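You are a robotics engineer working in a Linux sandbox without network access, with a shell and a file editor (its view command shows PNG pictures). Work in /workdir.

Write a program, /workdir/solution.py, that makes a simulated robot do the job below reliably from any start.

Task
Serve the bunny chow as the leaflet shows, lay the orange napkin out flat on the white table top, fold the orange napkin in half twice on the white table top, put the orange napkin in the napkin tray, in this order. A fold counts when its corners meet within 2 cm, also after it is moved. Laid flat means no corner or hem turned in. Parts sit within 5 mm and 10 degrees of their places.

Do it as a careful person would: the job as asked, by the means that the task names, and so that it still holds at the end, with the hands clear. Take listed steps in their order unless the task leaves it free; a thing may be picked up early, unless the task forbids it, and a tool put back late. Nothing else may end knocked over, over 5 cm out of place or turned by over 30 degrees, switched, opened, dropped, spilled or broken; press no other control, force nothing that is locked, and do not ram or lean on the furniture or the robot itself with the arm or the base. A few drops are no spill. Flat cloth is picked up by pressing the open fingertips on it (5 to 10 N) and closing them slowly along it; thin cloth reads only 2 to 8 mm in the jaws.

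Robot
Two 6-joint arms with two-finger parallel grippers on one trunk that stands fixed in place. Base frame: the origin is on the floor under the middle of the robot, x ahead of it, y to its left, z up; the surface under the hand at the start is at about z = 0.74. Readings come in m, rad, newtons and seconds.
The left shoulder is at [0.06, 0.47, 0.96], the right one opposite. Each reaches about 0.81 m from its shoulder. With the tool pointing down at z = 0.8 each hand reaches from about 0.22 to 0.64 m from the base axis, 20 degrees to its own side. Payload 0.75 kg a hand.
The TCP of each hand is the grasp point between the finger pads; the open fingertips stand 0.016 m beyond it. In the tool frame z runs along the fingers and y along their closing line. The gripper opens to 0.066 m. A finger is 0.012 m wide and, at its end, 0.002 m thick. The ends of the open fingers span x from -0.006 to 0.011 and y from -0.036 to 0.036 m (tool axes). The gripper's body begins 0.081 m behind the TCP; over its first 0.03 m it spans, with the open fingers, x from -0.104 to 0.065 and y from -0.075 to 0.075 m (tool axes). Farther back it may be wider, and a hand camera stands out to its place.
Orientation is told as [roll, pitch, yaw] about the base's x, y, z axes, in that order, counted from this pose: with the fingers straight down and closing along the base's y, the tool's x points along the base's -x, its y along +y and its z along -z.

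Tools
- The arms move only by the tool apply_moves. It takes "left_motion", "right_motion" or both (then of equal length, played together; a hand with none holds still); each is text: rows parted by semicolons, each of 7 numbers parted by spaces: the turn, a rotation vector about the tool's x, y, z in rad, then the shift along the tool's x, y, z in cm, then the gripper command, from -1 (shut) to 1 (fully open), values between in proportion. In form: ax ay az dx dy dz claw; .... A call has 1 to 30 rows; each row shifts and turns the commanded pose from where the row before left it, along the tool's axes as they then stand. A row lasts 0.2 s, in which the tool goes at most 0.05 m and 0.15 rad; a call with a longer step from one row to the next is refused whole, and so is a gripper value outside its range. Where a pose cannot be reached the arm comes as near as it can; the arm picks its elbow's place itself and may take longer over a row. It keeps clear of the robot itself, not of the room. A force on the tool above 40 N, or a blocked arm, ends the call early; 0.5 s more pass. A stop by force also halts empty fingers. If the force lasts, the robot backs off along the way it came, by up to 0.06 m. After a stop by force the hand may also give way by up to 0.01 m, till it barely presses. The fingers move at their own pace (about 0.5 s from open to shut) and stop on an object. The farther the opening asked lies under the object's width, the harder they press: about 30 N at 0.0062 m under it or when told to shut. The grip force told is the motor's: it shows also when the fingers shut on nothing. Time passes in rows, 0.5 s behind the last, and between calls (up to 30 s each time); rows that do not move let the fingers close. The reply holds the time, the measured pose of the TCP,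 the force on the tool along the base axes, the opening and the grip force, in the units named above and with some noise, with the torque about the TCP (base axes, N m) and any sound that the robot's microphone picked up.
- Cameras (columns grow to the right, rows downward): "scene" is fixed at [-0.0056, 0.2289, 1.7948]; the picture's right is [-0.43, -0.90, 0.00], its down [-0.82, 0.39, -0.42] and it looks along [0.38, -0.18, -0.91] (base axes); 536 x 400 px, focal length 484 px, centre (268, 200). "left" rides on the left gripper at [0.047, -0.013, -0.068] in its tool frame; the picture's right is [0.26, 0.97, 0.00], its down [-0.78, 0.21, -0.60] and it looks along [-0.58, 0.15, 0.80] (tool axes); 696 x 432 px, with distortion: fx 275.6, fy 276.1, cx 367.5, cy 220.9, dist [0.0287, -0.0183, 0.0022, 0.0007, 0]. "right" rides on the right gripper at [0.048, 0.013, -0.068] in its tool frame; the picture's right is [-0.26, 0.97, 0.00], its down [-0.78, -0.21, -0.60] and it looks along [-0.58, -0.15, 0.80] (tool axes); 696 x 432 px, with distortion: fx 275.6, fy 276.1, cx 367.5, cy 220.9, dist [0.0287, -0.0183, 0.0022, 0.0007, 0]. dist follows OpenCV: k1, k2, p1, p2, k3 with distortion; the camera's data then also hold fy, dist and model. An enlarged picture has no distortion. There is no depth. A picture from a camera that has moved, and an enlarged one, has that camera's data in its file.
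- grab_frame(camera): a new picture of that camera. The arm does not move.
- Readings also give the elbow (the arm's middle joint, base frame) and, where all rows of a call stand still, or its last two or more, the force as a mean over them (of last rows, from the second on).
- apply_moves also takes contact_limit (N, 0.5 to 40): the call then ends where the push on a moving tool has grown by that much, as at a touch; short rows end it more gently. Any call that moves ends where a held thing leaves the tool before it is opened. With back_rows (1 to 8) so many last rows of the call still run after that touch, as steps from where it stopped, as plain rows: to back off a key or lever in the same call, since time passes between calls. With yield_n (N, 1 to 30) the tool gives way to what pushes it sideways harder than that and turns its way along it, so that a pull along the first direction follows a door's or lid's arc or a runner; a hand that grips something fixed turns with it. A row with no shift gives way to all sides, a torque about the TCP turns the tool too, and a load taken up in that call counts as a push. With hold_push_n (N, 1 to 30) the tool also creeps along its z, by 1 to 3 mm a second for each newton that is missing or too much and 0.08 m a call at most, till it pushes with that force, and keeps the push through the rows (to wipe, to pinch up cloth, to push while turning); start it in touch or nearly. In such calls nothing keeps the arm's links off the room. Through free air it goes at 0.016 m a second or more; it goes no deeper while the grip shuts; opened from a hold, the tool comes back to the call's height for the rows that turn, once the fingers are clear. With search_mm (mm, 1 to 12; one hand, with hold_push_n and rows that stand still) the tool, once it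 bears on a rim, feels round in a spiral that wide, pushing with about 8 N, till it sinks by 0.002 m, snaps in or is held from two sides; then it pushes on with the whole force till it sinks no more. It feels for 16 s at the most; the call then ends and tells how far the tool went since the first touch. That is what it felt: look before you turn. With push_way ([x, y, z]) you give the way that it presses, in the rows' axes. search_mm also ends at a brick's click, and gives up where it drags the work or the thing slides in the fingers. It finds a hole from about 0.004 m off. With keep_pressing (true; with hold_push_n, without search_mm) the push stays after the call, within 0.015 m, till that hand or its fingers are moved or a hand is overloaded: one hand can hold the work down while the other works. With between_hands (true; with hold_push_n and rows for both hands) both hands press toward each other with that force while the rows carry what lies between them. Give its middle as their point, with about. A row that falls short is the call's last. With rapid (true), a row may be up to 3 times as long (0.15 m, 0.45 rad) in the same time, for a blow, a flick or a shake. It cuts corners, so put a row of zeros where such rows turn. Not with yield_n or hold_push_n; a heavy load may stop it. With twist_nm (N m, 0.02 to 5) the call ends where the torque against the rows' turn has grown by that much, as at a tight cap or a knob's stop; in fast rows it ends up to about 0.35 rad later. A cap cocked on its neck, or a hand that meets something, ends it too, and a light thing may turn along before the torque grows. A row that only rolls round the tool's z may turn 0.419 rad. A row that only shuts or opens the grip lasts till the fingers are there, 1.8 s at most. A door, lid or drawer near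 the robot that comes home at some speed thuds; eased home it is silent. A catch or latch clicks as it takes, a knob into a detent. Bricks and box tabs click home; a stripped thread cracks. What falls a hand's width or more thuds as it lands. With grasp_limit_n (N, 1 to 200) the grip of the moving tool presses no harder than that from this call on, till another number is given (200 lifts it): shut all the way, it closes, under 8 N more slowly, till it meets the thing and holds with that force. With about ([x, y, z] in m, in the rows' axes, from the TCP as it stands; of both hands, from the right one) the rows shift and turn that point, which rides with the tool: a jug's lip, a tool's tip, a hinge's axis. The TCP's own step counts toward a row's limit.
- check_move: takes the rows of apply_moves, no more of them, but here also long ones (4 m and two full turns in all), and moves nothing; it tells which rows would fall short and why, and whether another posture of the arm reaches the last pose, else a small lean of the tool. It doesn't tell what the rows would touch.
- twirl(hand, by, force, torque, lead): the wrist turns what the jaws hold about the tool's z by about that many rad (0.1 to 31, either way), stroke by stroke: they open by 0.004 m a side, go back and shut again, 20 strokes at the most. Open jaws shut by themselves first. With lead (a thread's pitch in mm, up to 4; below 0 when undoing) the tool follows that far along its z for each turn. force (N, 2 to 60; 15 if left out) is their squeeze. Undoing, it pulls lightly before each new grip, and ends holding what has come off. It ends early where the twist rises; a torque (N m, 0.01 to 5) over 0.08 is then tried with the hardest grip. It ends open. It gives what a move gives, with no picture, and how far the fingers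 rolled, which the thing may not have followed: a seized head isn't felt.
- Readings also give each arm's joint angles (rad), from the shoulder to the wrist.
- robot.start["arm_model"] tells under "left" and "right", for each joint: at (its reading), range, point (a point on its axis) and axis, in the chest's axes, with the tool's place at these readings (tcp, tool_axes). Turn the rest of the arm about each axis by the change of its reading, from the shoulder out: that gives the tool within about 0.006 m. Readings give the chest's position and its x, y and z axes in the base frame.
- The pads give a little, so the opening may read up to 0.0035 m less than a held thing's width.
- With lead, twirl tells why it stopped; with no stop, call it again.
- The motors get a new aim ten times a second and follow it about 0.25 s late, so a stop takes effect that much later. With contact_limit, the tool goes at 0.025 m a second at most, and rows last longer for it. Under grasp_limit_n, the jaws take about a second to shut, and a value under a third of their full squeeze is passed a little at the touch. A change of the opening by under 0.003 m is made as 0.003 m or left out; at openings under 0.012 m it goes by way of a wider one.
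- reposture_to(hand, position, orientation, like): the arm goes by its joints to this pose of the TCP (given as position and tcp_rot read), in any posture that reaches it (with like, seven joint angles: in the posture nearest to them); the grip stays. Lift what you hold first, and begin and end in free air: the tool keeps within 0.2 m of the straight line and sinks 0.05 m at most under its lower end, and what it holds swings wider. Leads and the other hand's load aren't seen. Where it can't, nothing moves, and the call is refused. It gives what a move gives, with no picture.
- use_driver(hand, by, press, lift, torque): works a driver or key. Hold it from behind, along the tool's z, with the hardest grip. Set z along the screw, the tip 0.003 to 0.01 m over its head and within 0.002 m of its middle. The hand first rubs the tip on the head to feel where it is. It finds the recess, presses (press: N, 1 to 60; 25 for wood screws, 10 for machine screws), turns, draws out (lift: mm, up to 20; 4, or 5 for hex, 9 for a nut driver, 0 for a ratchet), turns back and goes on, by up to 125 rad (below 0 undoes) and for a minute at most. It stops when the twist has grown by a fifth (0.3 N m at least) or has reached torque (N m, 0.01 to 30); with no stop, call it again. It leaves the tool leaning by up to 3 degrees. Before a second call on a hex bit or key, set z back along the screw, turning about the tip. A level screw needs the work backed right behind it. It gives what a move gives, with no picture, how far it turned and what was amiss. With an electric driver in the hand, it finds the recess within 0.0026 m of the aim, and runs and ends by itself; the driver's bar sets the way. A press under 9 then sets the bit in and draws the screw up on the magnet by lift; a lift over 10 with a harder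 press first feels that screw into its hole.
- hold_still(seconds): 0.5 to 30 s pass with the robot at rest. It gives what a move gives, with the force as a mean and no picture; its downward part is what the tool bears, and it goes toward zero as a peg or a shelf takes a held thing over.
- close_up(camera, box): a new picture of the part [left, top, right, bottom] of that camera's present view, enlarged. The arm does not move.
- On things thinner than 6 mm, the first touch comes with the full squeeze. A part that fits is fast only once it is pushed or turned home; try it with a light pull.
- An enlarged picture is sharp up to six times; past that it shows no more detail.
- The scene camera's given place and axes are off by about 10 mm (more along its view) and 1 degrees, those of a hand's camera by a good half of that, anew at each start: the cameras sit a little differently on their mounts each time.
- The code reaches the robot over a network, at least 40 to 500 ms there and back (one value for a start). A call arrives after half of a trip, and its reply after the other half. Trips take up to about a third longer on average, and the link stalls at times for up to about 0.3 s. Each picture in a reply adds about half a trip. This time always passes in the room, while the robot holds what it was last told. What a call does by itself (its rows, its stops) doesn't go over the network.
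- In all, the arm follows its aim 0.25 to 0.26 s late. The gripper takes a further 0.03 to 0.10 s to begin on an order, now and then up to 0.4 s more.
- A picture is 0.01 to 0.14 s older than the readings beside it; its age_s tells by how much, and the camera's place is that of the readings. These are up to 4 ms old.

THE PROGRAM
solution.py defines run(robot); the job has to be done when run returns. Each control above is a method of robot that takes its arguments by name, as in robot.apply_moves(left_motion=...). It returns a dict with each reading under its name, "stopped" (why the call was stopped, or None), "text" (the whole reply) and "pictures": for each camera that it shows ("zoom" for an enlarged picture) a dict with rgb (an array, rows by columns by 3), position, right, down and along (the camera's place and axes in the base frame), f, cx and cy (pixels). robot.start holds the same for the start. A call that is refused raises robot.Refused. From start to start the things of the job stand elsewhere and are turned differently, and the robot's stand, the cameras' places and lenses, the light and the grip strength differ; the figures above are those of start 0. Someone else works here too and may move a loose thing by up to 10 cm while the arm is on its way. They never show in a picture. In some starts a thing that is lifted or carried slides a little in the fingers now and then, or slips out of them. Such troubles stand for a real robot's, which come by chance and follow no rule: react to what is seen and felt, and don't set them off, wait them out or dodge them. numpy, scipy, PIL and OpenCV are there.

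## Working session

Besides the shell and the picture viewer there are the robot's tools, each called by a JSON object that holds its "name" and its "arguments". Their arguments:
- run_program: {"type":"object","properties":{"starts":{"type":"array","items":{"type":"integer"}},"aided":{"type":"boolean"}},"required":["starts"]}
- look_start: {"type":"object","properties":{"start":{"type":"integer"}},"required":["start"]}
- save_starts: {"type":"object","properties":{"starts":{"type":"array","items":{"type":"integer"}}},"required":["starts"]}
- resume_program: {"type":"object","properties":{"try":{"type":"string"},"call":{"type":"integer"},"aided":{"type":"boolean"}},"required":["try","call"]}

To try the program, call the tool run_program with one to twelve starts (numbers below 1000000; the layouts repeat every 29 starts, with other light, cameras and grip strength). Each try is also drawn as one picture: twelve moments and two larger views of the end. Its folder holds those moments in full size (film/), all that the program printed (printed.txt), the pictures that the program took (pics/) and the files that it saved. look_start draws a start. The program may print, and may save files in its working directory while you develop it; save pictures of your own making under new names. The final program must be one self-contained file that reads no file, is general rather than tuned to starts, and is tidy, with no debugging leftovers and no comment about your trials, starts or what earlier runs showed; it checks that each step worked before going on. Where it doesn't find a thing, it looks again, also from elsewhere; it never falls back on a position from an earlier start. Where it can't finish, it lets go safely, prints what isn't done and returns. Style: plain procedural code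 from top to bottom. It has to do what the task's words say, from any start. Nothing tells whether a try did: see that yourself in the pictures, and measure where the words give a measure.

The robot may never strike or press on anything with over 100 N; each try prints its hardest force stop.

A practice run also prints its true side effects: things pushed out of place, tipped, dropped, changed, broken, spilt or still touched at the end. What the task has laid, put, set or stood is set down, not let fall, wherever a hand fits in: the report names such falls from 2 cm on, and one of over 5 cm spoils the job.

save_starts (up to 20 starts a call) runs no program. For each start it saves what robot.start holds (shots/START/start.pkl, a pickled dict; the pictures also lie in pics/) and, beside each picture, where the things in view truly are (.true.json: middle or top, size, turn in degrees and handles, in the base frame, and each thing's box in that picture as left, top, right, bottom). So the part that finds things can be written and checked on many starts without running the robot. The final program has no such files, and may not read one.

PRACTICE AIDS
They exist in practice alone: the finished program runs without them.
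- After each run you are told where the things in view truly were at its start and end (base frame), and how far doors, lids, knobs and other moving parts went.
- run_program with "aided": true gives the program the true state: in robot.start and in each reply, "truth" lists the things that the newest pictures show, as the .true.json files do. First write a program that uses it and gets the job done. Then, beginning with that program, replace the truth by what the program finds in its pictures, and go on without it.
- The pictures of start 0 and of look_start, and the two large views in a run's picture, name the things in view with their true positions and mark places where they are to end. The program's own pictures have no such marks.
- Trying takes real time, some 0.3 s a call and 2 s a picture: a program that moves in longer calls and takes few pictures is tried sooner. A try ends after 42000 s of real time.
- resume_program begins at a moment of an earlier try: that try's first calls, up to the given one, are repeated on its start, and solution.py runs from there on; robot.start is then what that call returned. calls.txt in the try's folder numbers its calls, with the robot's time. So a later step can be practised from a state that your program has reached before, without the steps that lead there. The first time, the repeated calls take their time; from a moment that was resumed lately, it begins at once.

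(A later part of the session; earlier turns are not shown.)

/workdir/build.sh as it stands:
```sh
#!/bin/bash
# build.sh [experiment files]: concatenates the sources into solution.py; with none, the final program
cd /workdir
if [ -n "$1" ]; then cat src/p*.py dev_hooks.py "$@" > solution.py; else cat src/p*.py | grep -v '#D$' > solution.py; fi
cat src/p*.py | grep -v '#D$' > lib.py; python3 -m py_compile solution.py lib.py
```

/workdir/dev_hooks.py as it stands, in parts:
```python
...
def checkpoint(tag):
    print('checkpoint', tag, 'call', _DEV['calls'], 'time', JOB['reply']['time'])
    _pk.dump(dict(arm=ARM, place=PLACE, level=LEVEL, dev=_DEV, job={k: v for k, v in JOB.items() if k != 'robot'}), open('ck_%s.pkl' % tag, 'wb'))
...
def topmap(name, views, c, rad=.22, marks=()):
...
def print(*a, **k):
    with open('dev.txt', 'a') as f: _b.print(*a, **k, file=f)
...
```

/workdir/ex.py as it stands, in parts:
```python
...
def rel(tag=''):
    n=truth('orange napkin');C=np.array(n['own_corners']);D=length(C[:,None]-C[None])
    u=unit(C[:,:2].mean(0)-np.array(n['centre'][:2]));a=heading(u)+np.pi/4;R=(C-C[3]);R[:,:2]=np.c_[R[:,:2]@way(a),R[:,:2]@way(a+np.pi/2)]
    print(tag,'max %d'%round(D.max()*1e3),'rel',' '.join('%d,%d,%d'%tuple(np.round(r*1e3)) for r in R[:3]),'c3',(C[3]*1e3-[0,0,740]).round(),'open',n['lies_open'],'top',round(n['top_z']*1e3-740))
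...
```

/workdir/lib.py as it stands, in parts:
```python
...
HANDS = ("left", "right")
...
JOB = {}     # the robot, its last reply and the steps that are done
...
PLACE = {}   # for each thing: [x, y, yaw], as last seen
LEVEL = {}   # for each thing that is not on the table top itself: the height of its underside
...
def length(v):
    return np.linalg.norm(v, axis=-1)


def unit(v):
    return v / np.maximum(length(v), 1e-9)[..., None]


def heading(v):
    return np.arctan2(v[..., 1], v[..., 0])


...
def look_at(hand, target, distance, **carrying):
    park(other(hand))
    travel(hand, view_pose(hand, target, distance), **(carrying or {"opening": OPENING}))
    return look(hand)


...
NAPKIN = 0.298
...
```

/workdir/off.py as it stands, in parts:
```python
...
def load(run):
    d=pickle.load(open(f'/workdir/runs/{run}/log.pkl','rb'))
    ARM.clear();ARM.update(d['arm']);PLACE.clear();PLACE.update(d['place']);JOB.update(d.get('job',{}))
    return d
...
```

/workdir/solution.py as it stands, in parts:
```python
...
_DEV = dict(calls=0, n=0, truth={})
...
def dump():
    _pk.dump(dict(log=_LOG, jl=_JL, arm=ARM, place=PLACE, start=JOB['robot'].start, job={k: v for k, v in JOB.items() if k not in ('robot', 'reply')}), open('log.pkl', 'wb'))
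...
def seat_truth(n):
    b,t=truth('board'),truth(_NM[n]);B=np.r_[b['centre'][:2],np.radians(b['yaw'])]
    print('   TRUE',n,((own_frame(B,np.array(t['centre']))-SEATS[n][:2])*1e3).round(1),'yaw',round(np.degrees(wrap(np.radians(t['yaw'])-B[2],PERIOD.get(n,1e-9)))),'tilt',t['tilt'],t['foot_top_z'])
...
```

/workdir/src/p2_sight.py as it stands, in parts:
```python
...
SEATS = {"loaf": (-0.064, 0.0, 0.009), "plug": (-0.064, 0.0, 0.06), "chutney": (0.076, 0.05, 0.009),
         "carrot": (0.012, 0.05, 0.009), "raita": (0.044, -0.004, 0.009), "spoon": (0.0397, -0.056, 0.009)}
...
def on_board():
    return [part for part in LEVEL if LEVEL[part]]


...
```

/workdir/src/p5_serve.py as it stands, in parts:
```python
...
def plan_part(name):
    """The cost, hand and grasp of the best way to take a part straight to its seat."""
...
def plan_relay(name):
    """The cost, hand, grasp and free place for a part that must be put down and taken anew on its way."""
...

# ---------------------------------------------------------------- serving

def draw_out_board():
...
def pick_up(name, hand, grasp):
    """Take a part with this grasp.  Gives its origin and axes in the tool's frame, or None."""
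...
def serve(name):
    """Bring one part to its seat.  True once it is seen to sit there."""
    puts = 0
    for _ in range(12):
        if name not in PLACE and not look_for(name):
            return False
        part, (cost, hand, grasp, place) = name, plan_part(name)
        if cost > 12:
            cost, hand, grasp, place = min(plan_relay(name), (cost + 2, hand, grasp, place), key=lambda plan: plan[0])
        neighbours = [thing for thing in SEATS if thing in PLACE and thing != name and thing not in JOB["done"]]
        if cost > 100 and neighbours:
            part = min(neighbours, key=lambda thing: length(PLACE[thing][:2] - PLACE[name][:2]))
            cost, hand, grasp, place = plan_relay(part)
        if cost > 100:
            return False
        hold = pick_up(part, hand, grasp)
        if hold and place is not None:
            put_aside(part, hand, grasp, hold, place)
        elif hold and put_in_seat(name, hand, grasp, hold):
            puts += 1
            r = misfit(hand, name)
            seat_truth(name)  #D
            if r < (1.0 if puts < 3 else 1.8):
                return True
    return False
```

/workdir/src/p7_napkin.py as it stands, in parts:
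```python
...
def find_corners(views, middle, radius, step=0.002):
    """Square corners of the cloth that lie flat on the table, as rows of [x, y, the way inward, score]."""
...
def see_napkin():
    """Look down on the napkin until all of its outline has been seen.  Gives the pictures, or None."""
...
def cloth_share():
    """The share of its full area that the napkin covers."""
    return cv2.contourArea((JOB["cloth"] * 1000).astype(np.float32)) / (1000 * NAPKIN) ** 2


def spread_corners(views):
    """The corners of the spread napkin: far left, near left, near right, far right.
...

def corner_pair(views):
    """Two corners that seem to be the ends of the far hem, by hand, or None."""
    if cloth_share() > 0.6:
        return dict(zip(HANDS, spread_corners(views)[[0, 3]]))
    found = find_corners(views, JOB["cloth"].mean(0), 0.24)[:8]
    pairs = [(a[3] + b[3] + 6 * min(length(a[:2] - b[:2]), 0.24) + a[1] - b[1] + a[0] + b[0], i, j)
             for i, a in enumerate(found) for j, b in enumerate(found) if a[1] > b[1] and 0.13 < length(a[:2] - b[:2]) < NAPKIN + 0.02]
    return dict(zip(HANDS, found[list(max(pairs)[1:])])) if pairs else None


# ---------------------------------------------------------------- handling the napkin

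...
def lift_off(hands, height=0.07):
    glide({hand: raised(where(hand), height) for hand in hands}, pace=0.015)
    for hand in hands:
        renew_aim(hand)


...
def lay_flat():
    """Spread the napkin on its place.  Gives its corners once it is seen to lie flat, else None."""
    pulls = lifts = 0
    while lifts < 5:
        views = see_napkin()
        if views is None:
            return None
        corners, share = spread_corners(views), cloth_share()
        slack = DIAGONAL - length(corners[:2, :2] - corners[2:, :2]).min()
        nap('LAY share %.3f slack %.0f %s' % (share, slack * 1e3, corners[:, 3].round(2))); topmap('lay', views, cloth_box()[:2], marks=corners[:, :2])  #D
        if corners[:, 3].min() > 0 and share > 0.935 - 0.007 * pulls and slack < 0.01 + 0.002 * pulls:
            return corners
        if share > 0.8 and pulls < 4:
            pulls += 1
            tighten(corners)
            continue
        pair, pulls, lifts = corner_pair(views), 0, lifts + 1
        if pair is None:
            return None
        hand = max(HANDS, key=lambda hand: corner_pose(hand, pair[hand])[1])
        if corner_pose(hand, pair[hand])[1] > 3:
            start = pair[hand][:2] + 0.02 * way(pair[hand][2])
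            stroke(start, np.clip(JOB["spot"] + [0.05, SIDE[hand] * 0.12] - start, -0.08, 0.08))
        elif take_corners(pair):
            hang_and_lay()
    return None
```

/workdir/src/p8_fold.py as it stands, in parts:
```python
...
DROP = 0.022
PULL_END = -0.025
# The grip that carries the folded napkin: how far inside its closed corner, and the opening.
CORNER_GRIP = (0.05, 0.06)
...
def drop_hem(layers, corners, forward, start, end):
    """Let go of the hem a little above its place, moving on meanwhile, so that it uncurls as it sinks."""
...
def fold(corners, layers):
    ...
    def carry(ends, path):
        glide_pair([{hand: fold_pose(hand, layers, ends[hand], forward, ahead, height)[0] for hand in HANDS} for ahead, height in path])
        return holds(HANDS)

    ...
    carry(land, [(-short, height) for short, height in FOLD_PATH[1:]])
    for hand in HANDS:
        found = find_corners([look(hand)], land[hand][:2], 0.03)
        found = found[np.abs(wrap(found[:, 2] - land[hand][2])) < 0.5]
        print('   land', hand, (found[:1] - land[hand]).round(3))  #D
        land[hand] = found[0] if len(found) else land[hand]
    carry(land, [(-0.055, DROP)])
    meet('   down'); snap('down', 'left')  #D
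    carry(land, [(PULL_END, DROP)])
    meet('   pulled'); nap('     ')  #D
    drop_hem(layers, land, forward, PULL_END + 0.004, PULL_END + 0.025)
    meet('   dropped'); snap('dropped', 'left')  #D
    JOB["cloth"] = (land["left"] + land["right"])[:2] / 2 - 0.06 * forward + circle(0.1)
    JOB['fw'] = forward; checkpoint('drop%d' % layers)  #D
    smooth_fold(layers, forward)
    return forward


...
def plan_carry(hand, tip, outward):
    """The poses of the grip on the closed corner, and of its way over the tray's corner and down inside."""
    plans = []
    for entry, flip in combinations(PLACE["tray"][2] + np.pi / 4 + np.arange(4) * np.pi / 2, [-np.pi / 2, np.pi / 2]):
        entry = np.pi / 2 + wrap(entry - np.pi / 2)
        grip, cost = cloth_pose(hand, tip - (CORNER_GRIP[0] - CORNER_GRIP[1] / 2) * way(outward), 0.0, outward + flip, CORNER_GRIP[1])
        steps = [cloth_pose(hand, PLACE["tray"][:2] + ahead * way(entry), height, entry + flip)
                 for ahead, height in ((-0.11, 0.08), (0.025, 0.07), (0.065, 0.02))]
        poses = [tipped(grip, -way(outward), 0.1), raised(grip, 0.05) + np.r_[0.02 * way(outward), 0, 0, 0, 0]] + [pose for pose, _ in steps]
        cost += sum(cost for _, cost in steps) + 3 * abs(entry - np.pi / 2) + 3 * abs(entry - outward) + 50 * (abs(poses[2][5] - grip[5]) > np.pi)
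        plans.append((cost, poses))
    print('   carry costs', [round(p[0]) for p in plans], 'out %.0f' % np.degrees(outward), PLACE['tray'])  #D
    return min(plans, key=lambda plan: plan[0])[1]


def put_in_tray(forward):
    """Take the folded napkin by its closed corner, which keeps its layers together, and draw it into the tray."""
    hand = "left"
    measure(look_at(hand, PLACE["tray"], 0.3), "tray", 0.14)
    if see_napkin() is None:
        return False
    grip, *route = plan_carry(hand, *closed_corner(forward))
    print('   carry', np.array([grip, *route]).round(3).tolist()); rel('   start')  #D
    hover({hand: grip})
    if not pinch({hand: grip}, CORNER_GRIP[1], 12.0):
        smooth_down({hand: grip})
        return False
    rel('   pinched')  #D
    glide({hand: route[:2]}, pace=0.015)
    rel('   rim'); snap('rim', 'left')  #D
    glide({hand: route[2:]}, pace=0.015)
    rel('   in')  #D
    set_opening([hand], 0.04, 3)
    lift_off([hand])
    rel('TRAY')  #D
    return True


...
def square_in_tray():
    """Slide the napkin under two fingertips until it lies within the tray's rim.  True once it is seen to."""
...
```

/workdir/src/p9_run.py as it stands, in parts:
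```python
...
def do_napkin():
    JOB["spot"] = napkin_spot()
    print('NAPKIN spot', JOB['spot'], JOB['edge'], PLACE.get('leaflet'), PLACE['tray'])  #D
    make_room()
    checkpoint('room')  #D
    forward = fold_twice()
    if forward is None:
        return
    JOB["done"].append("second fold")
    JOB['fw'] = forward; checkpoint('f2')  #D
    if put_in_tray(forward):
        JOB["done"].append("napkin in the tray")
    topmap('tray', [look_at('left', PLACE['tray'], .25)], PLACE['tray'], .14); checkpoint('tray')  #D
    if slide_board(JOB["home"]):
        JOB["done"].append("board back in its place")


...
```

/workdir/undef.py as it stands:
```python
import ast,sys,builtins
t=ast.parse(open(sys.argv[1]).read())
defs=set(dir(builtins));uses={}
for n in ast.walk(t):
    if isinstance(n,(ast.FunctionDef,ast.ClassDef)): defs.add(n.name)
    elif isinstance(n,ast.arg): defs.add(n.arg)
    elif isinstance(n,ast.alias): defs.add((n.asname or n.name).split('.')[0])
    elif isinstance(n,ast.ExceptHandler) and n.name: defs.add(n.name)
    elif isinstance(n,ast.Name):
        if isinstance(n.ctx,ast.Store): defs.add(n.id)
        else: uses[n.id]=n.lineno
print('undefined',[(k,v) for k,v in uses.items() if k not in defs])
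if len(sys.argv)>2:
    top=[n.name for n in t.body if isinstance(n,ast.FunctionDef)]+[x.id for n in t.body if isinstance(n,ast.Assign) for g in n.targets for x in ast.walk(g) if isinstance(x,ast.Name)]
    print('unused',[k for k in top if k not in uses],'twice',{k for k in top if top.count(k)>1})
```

View /workdir/v/a.png

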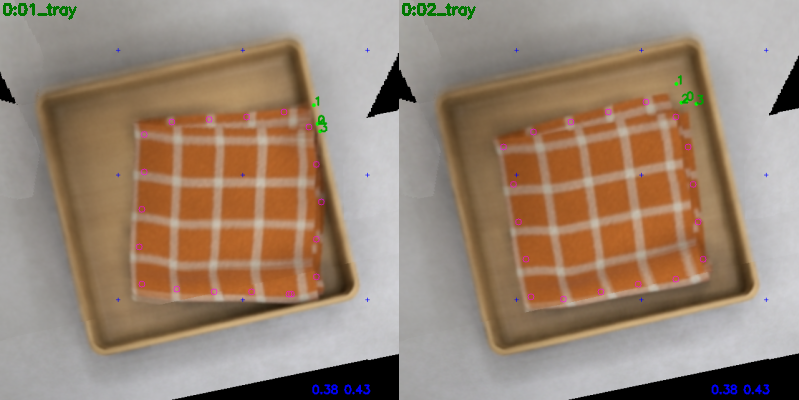

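```bash
cd /workdir && ls runs | tail -3 && tail -32 src/p8_fold.py && cat src/p3_survey.py | sed -n 1,165p
```

```text
108_start0
109_start0
110_start0
    glide({hand: route[:2]}, pace=0.015)
    rel('   rim'); snap('rim', 'left')  #D
    glide({hand: route[2:]}, pace=0.015)
    rel('   in')  #D
    set_opening([hand], 0.04, 3)
    lift_off([hand])
    rel('TRAY')  #D
    return True


def see_in_tray():
    """Look into the tray.  Gives the outline of the napkin there, or None."""
    views = [look_at("left", PLACE["tray"][:2] + [ahead, 0.0], 0.33) for ahead in (0.02, -0.06)]
    measure(views[1], "tray", 0.0)
    points = at_height(grid(PLACE["tray"][:2] - 0.18, PLACE["tray"][:2] + 0.18, 0.002), TABLE + TRAY_LEVEL)
    JOB["cloth"] = largest_piece(np.nan_to_num(from_above(views, [likeness(view, "cloth on wood") for view in views], points)) > 0.5, points)
    topmap('tray', views, PLACE['tray'], .16, marks=[] if JOB['cloth'] is None else JOB['cloth'][::15]); rel('TRAY')  #D
    return JOB["cloth"]


def square_in_tray():
    """Slide the napkin under two fingertips until it lies within the tray's rim.  True once it is seen to."""
    for tries_left in (3, 2, 1, 0):
        if see_in_tray() is None:
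            return False
        box, reach = cloth_box(), np.abs(own_frame(PLACE["tray"], JOB["cloth"])).max()
        print('   in tray', own_frame(PLACE['tray'], box[:2]).round(3), np.degrees(wrap(PLACE["tray"][2] - box[2], np.pi / 2)).round(), reach.round(3))  #D
        if reach < 0.092 or not tries_left:
            return reach < 0.1
        start = np.r_[at_height(box, TABLE + TRAY_LEVEL), 0.0, 0.0, 0.0]
        end = np.r_[at_height(PLACE["tray"], TABLE + TRAY_LEVEL), 0.0, 0.0, wrap(PLACE["tray"][2] - box[2], np.pi / 2)]
        slide([{"left": pose} for pose in np.linspace(start, end, 3)], OPENING)


# ---------------------------------------------------------------- calibration

FAULT_SPREAD = np.r_[0.02, 0.012, 0.012, 0.05, 0.04, 0.06, 0.008, 0.008, 0.008, [0.012] * 3, [0.01] * 3]
LOOSE = np.array([0.03, 0.03, 0.02, 0.1, 0.1, 0.15])


def finger_edges():
    rows = []
    for sign in (-1, 1):
        end, near, far = (finger_points(OPENING, sign, back) for back in (0.0, 0.03, 0.045))
        for a, b, count in ((near[0], end[0], 14), (end[1], end[2], 7), (end[2], far[2], 14)):
            points = a + np.linspace(0.15, 0.85, count)[:, None] * (b - a)
            rows.append(np.c_[points, np.tile(np.r_[sign * unit(b - a), -4, 0, 0], (count, 1))])
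    return np.vstack(rows)


def sighting(view, name, fit, floor):
    """A fit, kept as the shape's pose in the camera's frame with a matrix that weighs errors in it."""
    spread = np.linalg.inv(fit["information"] + np.diag(1 / LOOSE ** 2)) + np.diag(np.square(floor))
    return dict(hand=view["hand"], joints=view["joints"], name=name, weigh=np.linalg.inv(np.linalg.cholesky(spread)),
                origin=view["axes"].T @ (fit["origin"] - view["eye"]), axes=view["axes"].T @ fit["axes"])


def sight_fingers(hand, views):
    """Find the open fingers, which stay dark in all pictures; they show where the camera truly sits."""
    tone = np.zeros_like(views[0]["tone"])
    tone[..., 0] = np.minimum(np.max([view["tone"][..., 0] for view in views], 0), 0.7)
    view = dict(views[0], tone=tone, eye=ARM[hand]["mount"][0], axes=ARM[hand]["mount"][1])
    edges, shifts = finger_edges(), np.arange(-0.03, 0.0301, 0.002)
    shifts = np.stack(np.meshgrid(shifts, shifts, shifts), -1).reshape(-1, 1, 3)
    pixels = project(view, edges[:, :3] + shifts)
    across = 4 * unit(project(view, edges[:, :3] + 0.001 * edges[:, 3:6] + shifts) - pixels)[..., ::-1] * [-1, 1]
    light = cv2.GaussianBlur(tone[..., 0], (0, 0), 2.5)
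    score = (sample(light, pixels + across, 0.3) - sample(light, pixels - across, 0.3)).mean(1)
    fit = fit_shape(view, lambda eye: edges, shifts[score.argmax(), 0], np.eye(3), [0.01] * 3 + [0.012] * 3,
                    free=view["inside"] > 0)
    return [sighting(view, "fingers", fit, [0.0001] * 3 + [0.004, 0.004, 0.002])] if fit["share"] > 0.7 else []


def calibrate(sightings):
    """Find both arms' faults, with the places of the board and the tray, from all sightings.
    Gives each sighting's remaining error."""
    names = sorted({s["name"] for s in sightings} - {"fingers"})

    def errors(x):
        rows = []
        for s in sightings:
            fault = x[:15] if s["hand"] == "left" else x[15:30]
            if s["name"] == "fingers":
                tool = origin, axes = np.zeros(3), np.eye(3)
            else:
                tool = true_tool(s["hand"], s["joints"], fault)
                origin, axes = lying_at(x[30:].reshape(-1, 3)[names.index(s["name"])])
            eye, camera = camera_at(s["hand"], *tool, fault)
            rows.append(s["weigh"] @ np.r_[axes.T @ (eye + camera @ s["origin"] - origin), spin_of(axes.T @ camera @ s["axes"])])
        return np.array(rows)

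    def cost(x):
        rows = errors(x)
        return np.r_[(rows / (1 + (rows ** 2).sum(1, keepdims=True) / 25) ** 0.25).ravel(), x[:30] / np.tile(FAULT_SPREAD, 2)]

    start = np.concatenate([ARM[hand]["fault"] for hand in HANDS] + [PLACE[name] for name in names])
    x = least_squares(cost, start, x_scale=0.01, max_nfev=20, ftol=1e-4).x
    for hand, fault in zip(HANDS, (x[:15], x[15:30])):
        aimed = joints_for(hand, ARM[hand]["goal"])
        ARM[hand]["fault"] = fault
        tcp, axes = true_tool(hand, aimed, fault)
        ARM[hand]["goal"] = make_pose(hand, tcp + axes @ TIP, axes)
    PLACE.update(zip(names, x[30:].reshape(-1, 3)))
    return length(errors(x))


def sight_things(view):
    """Measure the board and the tray in one picture, near where they are thought to lie."""
    found = []
    for name, period, floor in (("board", np.pi, [0.0003] * 3 + [0.002] * 3), ("tray", np.pi / 2, [0.001] * 3 + [0.006] * 3)):
        if shown(view, outline(name)) > 0.45 and length(view["eye"][:2] - PLACE[name][:2]) < 0.33:
            guess, _ = spot([view], name, PLACE[name][:2] - 0.04, PLACE[name][:2] + 0.04)
            guess[2] = PLACE[name][2] + wrap(guess[2] - PLACE[name][2], period)
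            fits = [fit_thing(view, name, *lying_at(place), LOOSE, reaches=(16, 10, 6, 3, 2, 2)) for place in (PLACE[name], guess)]
            fit = max(fits, key=lambda fit: fit["met"])
            if fit["met"] > (110 if name == "board" else 80) and fit["share"] > 0.55:
                found.append(sighting(view, name, fit, floor))
    return found


def aim_camera(hand, target, distance, angles):
    """Poses with these angles that show the target in the free part of the hand's picture."""
    poses = np.c_[np.zeros((len(angles), 3)), angles]
    axes = attitude(poses)
    offset, mounted = camera_at(hand, np.zeros(3), np.eye(3), ARM[hand]["fault"])
    ray = mounted @ unit(np.array([0.0, -0.42, 1.0]))
    poses[:, :3] = target - axes @ (offset + distance * ray - TIP)
    return poses


def calibration_poses(hand, name, count):
    """Poses as unlike each other as may be, all of which show this thing."""
    target = at_height(PLACE[name], TABLE)
    angles = np.stack(np.meshgrid([-0.35, 0, 0.35], np.arange(-0.7, 0.6, 0.2),
                                  bearing(hand, target) + np.arange(-1.8, 1.9, 0.45)), -1).reshape(-1, 3)
    poses = np.vstack([aim_camera(hand, target, distance, angles) for distance in (0.26, 0.33)])
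    poses = poses[reachable(hand, poses) & (poses[:, 2] > 0.9) & (poses[:, 0] > 0.22) & (poses[:, 0] < 0.44)]
    joints = joints_for(hand, poses) * [2, 2, 2, 1, 1, 0.6]
    chosen = [int(np.abs(poses[:, 3:5]).sum(1).argmin())] if len(poses) else []
    while 0 < len(chosen) < min(count, len(poses)):
        chosen.append(int(length(joints[:, None] - joints[chosen]).min(1).argmax()))
    return list(poses[chosen][np.argsort(poses[chosen, 5])])


def overview_poses(hand, shift):
    side = SIDE[hand]
    return [np.array([x, side * y + shift, z, 0.0, pitch, -0.26 * side])
            for x, y, z, pitch in ((0.28, 0.3, 1.06, 0.15), (0.39, 0.22, 1.06, 0.05), (0.46, 0.32, 1.06, -0.15))]


def overview(hands, shift):
    """Pictures of the whole table from high up."""
    views = []
    for step in range(3):
        glide({hand: overview_poses(hand, shift * SIDE[hand])[step] for hand in hands}, opening=OPENING)
        views += [look(hand) for hand in hands]
    return views


def find_board_and_tray(views):
    """Find both roughly, and which way round the board lies."""
    for name in ("board", "tray"):
        PLACE[name], score = spot(views, name, (0.15, -0.7), (0.65, 0.8))
        if score < 0.25:
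            return False
    PLACE["board"] = max((PLACE["board"] + [0, 0, half] for half in (0, np.pi)), key=lambda place: sum(
        fit_thing(view, "board", *lying_at(place), LOOSE, reaches=(10, 6, 3, 2))["met"] for view in views))
    return True


def survey(shift):
    """Look over the table and calibrate both arms on the fingers, the board and the tray.
    Gives the pictures taken, or none if they do not agree."""
    views = overview(HANDS, shift)
    for hand in HANDS:
        ARM[hand]["white"] = np.median([view["white"] for view in views if view["hand"] == hand], 0)
    sightings = [s for hand in HANDS for s in sight_fingers(hand, [view for view in views if view["hand"] == hand])]
    if sightings:
        calibrate(sightings)
    if not find_board_and_tray([place_view(view) for view in views]):
        return []
    sightings += [s for view in views for s in sight_things(view)]
    for plan in ({"right": ("board", 6), "left": ("tray", 4)}, {"left": ("board", 4)}):
        if sightings:
            calibrate(sightings)
        poses = {hand: calibration_poses(hand, *plan[hand]) if hand in plan else [rest_pose(hand)] for hand in HANDS}
        for step in range(max(len(p) for p in poses.values())):
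            glide({hand: poses[hand][step] for hand in HANDS if step < len(poses[hand])})
            for hand in plan:
                if step < len(poses[hand]):
                    views.append(look(hand))
                    sightings += sight_things(views[-1])
    sound = [s for s, error in zip(sightings, calibrate(sightings)) if error < 9] if sightings else []
    if len(sound) < 0.7 * len(sightings) or any(sum(s["hand"] == hand for s in sound) < 5 for hand in HANDS):
        return []
    calibrate(sound)
    return [place_view(view) for view in views]
```

```bash
cd /workdir && python3 - <<'P'
s=open('src/p8_fold.py').read()
s=s.replace('PULL_END = -0.025\n','''# How far short of the other hem the hands stop, for one layer and for two; by then they have drawn the upper half taut.
PULL_END = {1: 0.025, 2: 0.04}
''')
s=s.replace('carry(land, [(PULL_END, DROP)])','carry(land, [(-PULL_END[layers], DROP)])')
s=s.replace('drop_hem(layers, land, forward, PULL_END + 0.004, PULL_END + 0.025)','drop_hem(layers, land, forward, 0.004 - PULL_END[layers], 0.025 - PULL_END[layers])')
s=s.replace('''    lift_off([hand])
    rel('TRAY')  #D
    return True
''','''    lift_off([hand])
    return square_in_tray()
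''')
s=s.replace('''                 for ahead, height in ((-0.11, 0.08), (0.025, 0.07), (0.065, 0.02))]''','''                 for ahead, height in ((-0.13, 0.08), (0.025, 0.07), (0.072, 0.02))]''')
# order: tray helpers before put_in_tray
a=s.index('def put_in_tray');b=s.index('def see_in_tray')
s=s[:a]+s[b:]+'\n\n'+s[a:b].rstrip()+'\n'
open('src/p8_fold.py','w').write(s)

s=open('src/p5_serve.py').read()
old=s[s.index("        part, (cost, hand, grasp, place) = name, plan_part(name)"):s.index("        hold = pick_up(part, hand, grasp)")]
new='''        part, (cost, hand, grasp, place) = name, plan_step(name)
        neighbours = [thing for thing in SEATS if thing in PLACE and thing != name and thing not in JOB["done"]]
        if cost > 100 and neighbours:
            part = min(neighbours, key=lambda thing: length(PLACE[thing][:2] - PLACE[name][:2]))
            cost, hand, grasp, place = plan_relay(part)
        if cost > 100:
            return False
'''
s=s.replace(old,new)
s=s.replace('''# ---------------------------------------------------------------- serving
''','''def plan_step(name):
    """The best next move of a part.  Only where there is no other may the hand come close over the soft heap of cloth."""
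    for level in (0.0, -0.035):
        LEVEL["heap"] = level
        cost, hand, grasp, place = plan_part(name)
        if cost > 12:
            cost, hand, grasp, place = min(plan_relay(name), (cost + 2, hand, grasp, place), key=lambda plan: plan[0])
        if cost < 100:
            break
    return cost, hand, grasp, place


# ---------------------------------------------------------------- serving
''')
open('src/p5_serve.py','w').write(s)
s=open('src/p2_sight.py').read()
s=s.replace("return [part for part in LEVEL if LEVEL[part]]","return [part for part in LEVEL if LEVEL[part] > 0]")
open('src/p2_sight.py','w').write(s)

s=open('src/p7_napkin.py').read()
old=s[s.index('def corner_pair'):s.index('# ---------------------------------------------------------------- handling the napkin')]
new='''def blunt_corners():
    """Where the napkin's outline juts out, as rows like those of find_corners: a corner may be turned in there."""
    hull = cv2.approxPolyDP(cv2.convexHull((JOB["cloth"] * 1000).astype(np.float32)), 11, True)[:, 0] / 1000
    inward = unit(np.roll(hull, 1, 0) - hull) + unit(np.roll(hull, -1, 0) - hull)
    return np.c_[hull, heading(inward), 0.1 * length(inward)][length(inward) > 0.7]


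def corner_pair(views):
    """Two corners that seem to be the ends of the far hem, by hand, or None."""
    if cloth_share() > 0.6:
        return dict(zip(HANDS, spread_corners(views)[[0, 3]]))
    found = find_corners(views, JOB["cloth"].mean(0), 0.24)[:8]
    found = np.vstack([found, *(corner for corner in blunt_corners() if (length(found[:, :2] - corner[:2]) > 0.03).all())])
    print('   found', found.round(2).tolist())  #D
    pairs = [(a[3] + b[3] + 6 * min(length(a[:2] - b[:2]), 0.24) + a[1] - b[1] + 3 * (a[0] + b[0]), i, j)
             for i, a in enumerate(found) for j, b in enumerate(found) if a[1] > b[1] and 0.13 < length(a[:2] - b[:2]) < NAPKIN + 0.02]
    return dict(zip(HANDS, found[list(max(pairs)[1:])])) if pairs else None


'''
s=s.replace(old,new)
s=s.replace('''        if pair is None:
            return None
        hand = max''','''        if pair is None:
            return None
        print('   pair', [pair[h].round(3) for h in HANDS])  #D
        hand = max''')
open('src/p7_napkin.py','w').write(s)
s=open('src/p9_run.py').read()
s=s.replace('''    topmap('tray', [look_at('left', PLACE['tray'], .25)], PLACE['tray'], .14); checkpoint('tray')  #D''','''    checkpoint('tray')  #D''')
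open('src/p9_run.py','w').write(s)
P
grep -n 'LEVEL' src/*.py | grep -v '^src/p5' | cut -c1-160; ls -la runs/071_start*/log.pkl 2>/dev/null; ls runs/071_start7 runs/071_start10 | head -40 | tr '\n' ' '
```

```text
src/p1_arms.py:28:LEVEL = {}   # for each thing that is not on the table top itself: the height of its underside
src/p1_arms.py:168:    for state in (JOB, ARM, PLACE, LEVEL):
src/p2_sight.py:361:    return name, origin + [0, 0, LEVEL.get(name, 0.0)], axes
src/p2_sight.py:366:    places, level = [PLACE[name]], LEVEL.get(name, 0.0)
src/p2_sight.py:384:    return [part for part in LEVEL if LEVEL[part] > 0]
src/p2_sight.py:405:    return beside, points[..., 2] - TABLE - LEVEL.get(name, 0.0) - height
src/p8_fold.py:15:TRAY_LEVEL = 0.011
src/p8_fold.py:204:    points = at_height(grid(PLACE["tray"][:2] - 0.18, PLACE["tray"][:2] + 0.18, 0.002), TABLE + TRAY_LEVEL)
src/p8_fold.py:219:        start = np.r_[at_height(box, TABLE + TRAY_LEVEL), 0.0, 0.0, 0.0]
src/p8_fold.py:220:        end = np.r_[at_height(PLACE["tray"], TABLE + TRAY_LEVEL), 0.0, 0.0, wrap(PLACE["tray"][2] - box[2], np.pi / 2)]
-rw-r--r-- 1 agent agent 35333166 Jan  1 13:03 runs/071_start1/log.pkl
runs/071_start10: calls.txt ck_room.pkl ck_served.pkl dev.txt film.png printed.txt solution.py x01_lay.png x02_lay.png x03_lay.png x04_lay.png x05_lay.png x06_lay.png x07_lay.png x08_lay.png x09_lay.png x10_lay.png x11_lay.png x12_lay.png  runs/071_start7: calls.txt ck_room.pkl ck_served.pkl dev.txt film.png printed.txt solution.py x01_lay.png x02_lay.png x03_lay.png x04_lay.png x05_lay.png x06_lay.png x07_lay.png x08_lay.png x09_lay.png 
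```

```bash
cd /workdir && cat > t33.py <<'P'
import json,glob,numpy as np,pickle
L=lambda v:np.linalg.norm(v)
R=[]
for s in range(29):
    n=None
    for f in glob.glob(f'shots/{s}/**/*.true.json',recursive=True):
        t=json.load(open(f));t=t if isinstance(t,list) else t.get('things',t)
        for k in t:
            if isinstance(k,dict) and 'own_corners' in k: n=k
    if n is None: print(s,'none');continue
    C=np.array(n['own_corners']);R.append(C)
    print(s,' '.join('%d,%d,%d'%((c[0]-C[2,0])*1e3,(c[1]-C[2,1])*1e3,c[2]*1e3-740) for c in C))
for w in (1,2,3,5):
  for s3 in (.7,.12):
    bad=[];m=[]
    for s,C in enumerate(R):
        sc=[.7,.5,.7,s3]
        P=sorted([(sc[i]+sc[j]+6*min(L((a-b)[:2]),.24)+a[1]-b[1]+w*(a[0]+b[0]),i,j) for i,a in enumerate(C) for j,b in enumerate(C) if a[1]>b[1] and .13<L((a-b)[:2])<.318])
        if P[-1][1:]!=(3,2): bad.append((s,P[-1][1:]))
    print(w,s3,bad)
P
python3 t33.py
```

```text
0 -59,154,1 -84,82,9 0,0,1 25,207,3
1 -48,151,0 -78,60,20 0,0,1 69,241,1
2 -15,159,1 -56,69,22 0,0,1 79,179,4
3 -62,137,1 -78,47,6 0,0,3 19,210,1
4 14,174,0 -39,91,21 0,0,2 138,190,1
5 -42,162,0 -84,103,14 0,0,1 30,212,3
6 -62,160,0 -35,60,6 0,0,1 21,209,1
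7 10,136,1 -53,65,0 0,0,1 146,172,1
8 -21,158,0 -57,97,18 0,0,1 74,186,2
9 -81,134,1 -37,18,17 0,0,1 0,220,1
10 6,140,1 -34,88,15 0,0,1 104,173,0
11 -8,173,1 -3,51,4 0,0,1 84,204,4
12 -20,140,0 -56,81,16 0,0,1 88,204,4
13 -119,141,0 -132,74,15 0,0,1 -15,230,3
14 -33,128,0 -66,40,17 0,0,1 71,205,1
15 -25,162,0 -79,94,17 0,0,1 84,215,1
16 46,153,1 -9,123,18 0,0,1 180,125,1
17 -54,141,1 -11,27,12 0,0,1 38,203,1
18 0,142,1 -34,66,13 0,0,4 96,194,1
19 -20,156,0 -56,117,16 0,0,1 88,198,2
20 -79,137,0 -102,59,29 0,0,14 14,196,2
21 -62,149,1 -82,92,18 0,0,1 42,236,1
22 -20,167,0 -54,108,6 0,0,6 78,192,1
23 -31,159,1 -7,45,8 0,0,1 53,209,4
24 9,148,0 -43,67,3 0,0,1 124,205,1
25 -73,138,0 -92,80,11 0,0,1 -2,199,1
26 -50,155,1 -81,105,26 0,0,2 34,219,8
27 -69,144,0 -106,82,27 0,0,1 20,207,1
28 -39,146,0 -67,73,9 0,0,1 66,191,1
1 0.7 []
1 0.12 [(0, (0, 2)), (2, (0, 2)), (3, (0, 2)), (4, (0, 2)), (5, (0, 2)), (6, (0, 2)), (8, (0, 2)), (9, (0, 2)), (10, (0, 2)), (11, (0, 2)), (13, (0, 2)), (15, (0, 2)), (16, (0, 2)), (17, (0, 2)), (19, (0, 2)), (20, (0, 2)), (22, (0, 2)), (23, (0, 2)), (25, (0, 2)), (26, (0, 2)), (27, (0, 2)), (28, (0, 2))]
2 0.7 []
2 0.12 [(0, (0, 2)), (2, (0, 2)), (5, (0, 2)), (6, (0, 2)), (8, (0, 2)), (11, (0, 2)), (13, (0, 2)), (20, (0, 2)), (22, (0, 2)), (23, (0, 2)), (25, (0, 2)), (27, (0, 2)), (28, (0, 2))]
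3 0.7 []
3 0.12 [(0, (0, 2)), (2, (0, 2)), (5, (0, 2)), (6, (0, 2)), (8, (0, 2)), (20, (0, 2)), (22, (0, 2)), (25, (0, 2))]
5 0.7 []
5 0.12 []
```

```bash
cd /workdir && df -h . | tail -1 && du -sh runs && sed -i 's/+ 3 \* (a\[0\] + b\[0\])/+ 5 * (a[0] + b[0])/' src/p7_napkin.py && cat > e38.py <<'P'
_lil=lies_in_layers
def lies_in_layers(layers):
    global spread_corners
    sc=spread_corners;got=[]
    def keep(v): got.append(sc(v));return got[-1]
    spread_corners=keep
    try: r=_lil(layers)
    finally: spread_corners=sc
    print('   CHECK',layers,'ok' if r is not None else 'BAD')
    if layers==4: rel('F2')
    return got[-1] if got else None
_lay=lay_flat
def lay_flat():
    r=_lay()
    if r is None:
        print('LAY FAILED');checkpoint('layfail');v=see_napkin()
        if v and cloth_share()>.88: return spread_corners(v)
    return r
_tighten=tighten
def tighten(c):
    checkpoint('pull%d'%_DEV['calls']);_tighten(c)
_run=run
def run(robot):
    try: _run(robot)
    finally:
        print('END',JOB['done'],JOB['reply']['time'])
        for n in JOB['done'][:6]: seat_truth(n)
        dump()
P
sed -i 's/while lifts < 5:/while lifts < 4:/' src/p7_napkin.py; ./build.sh ex.py e38.py && python3 undef.py solution.py
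```

```text
/dev/vda        252G  3.7G   78G   5% /
2.1G	runs
undefined []
```

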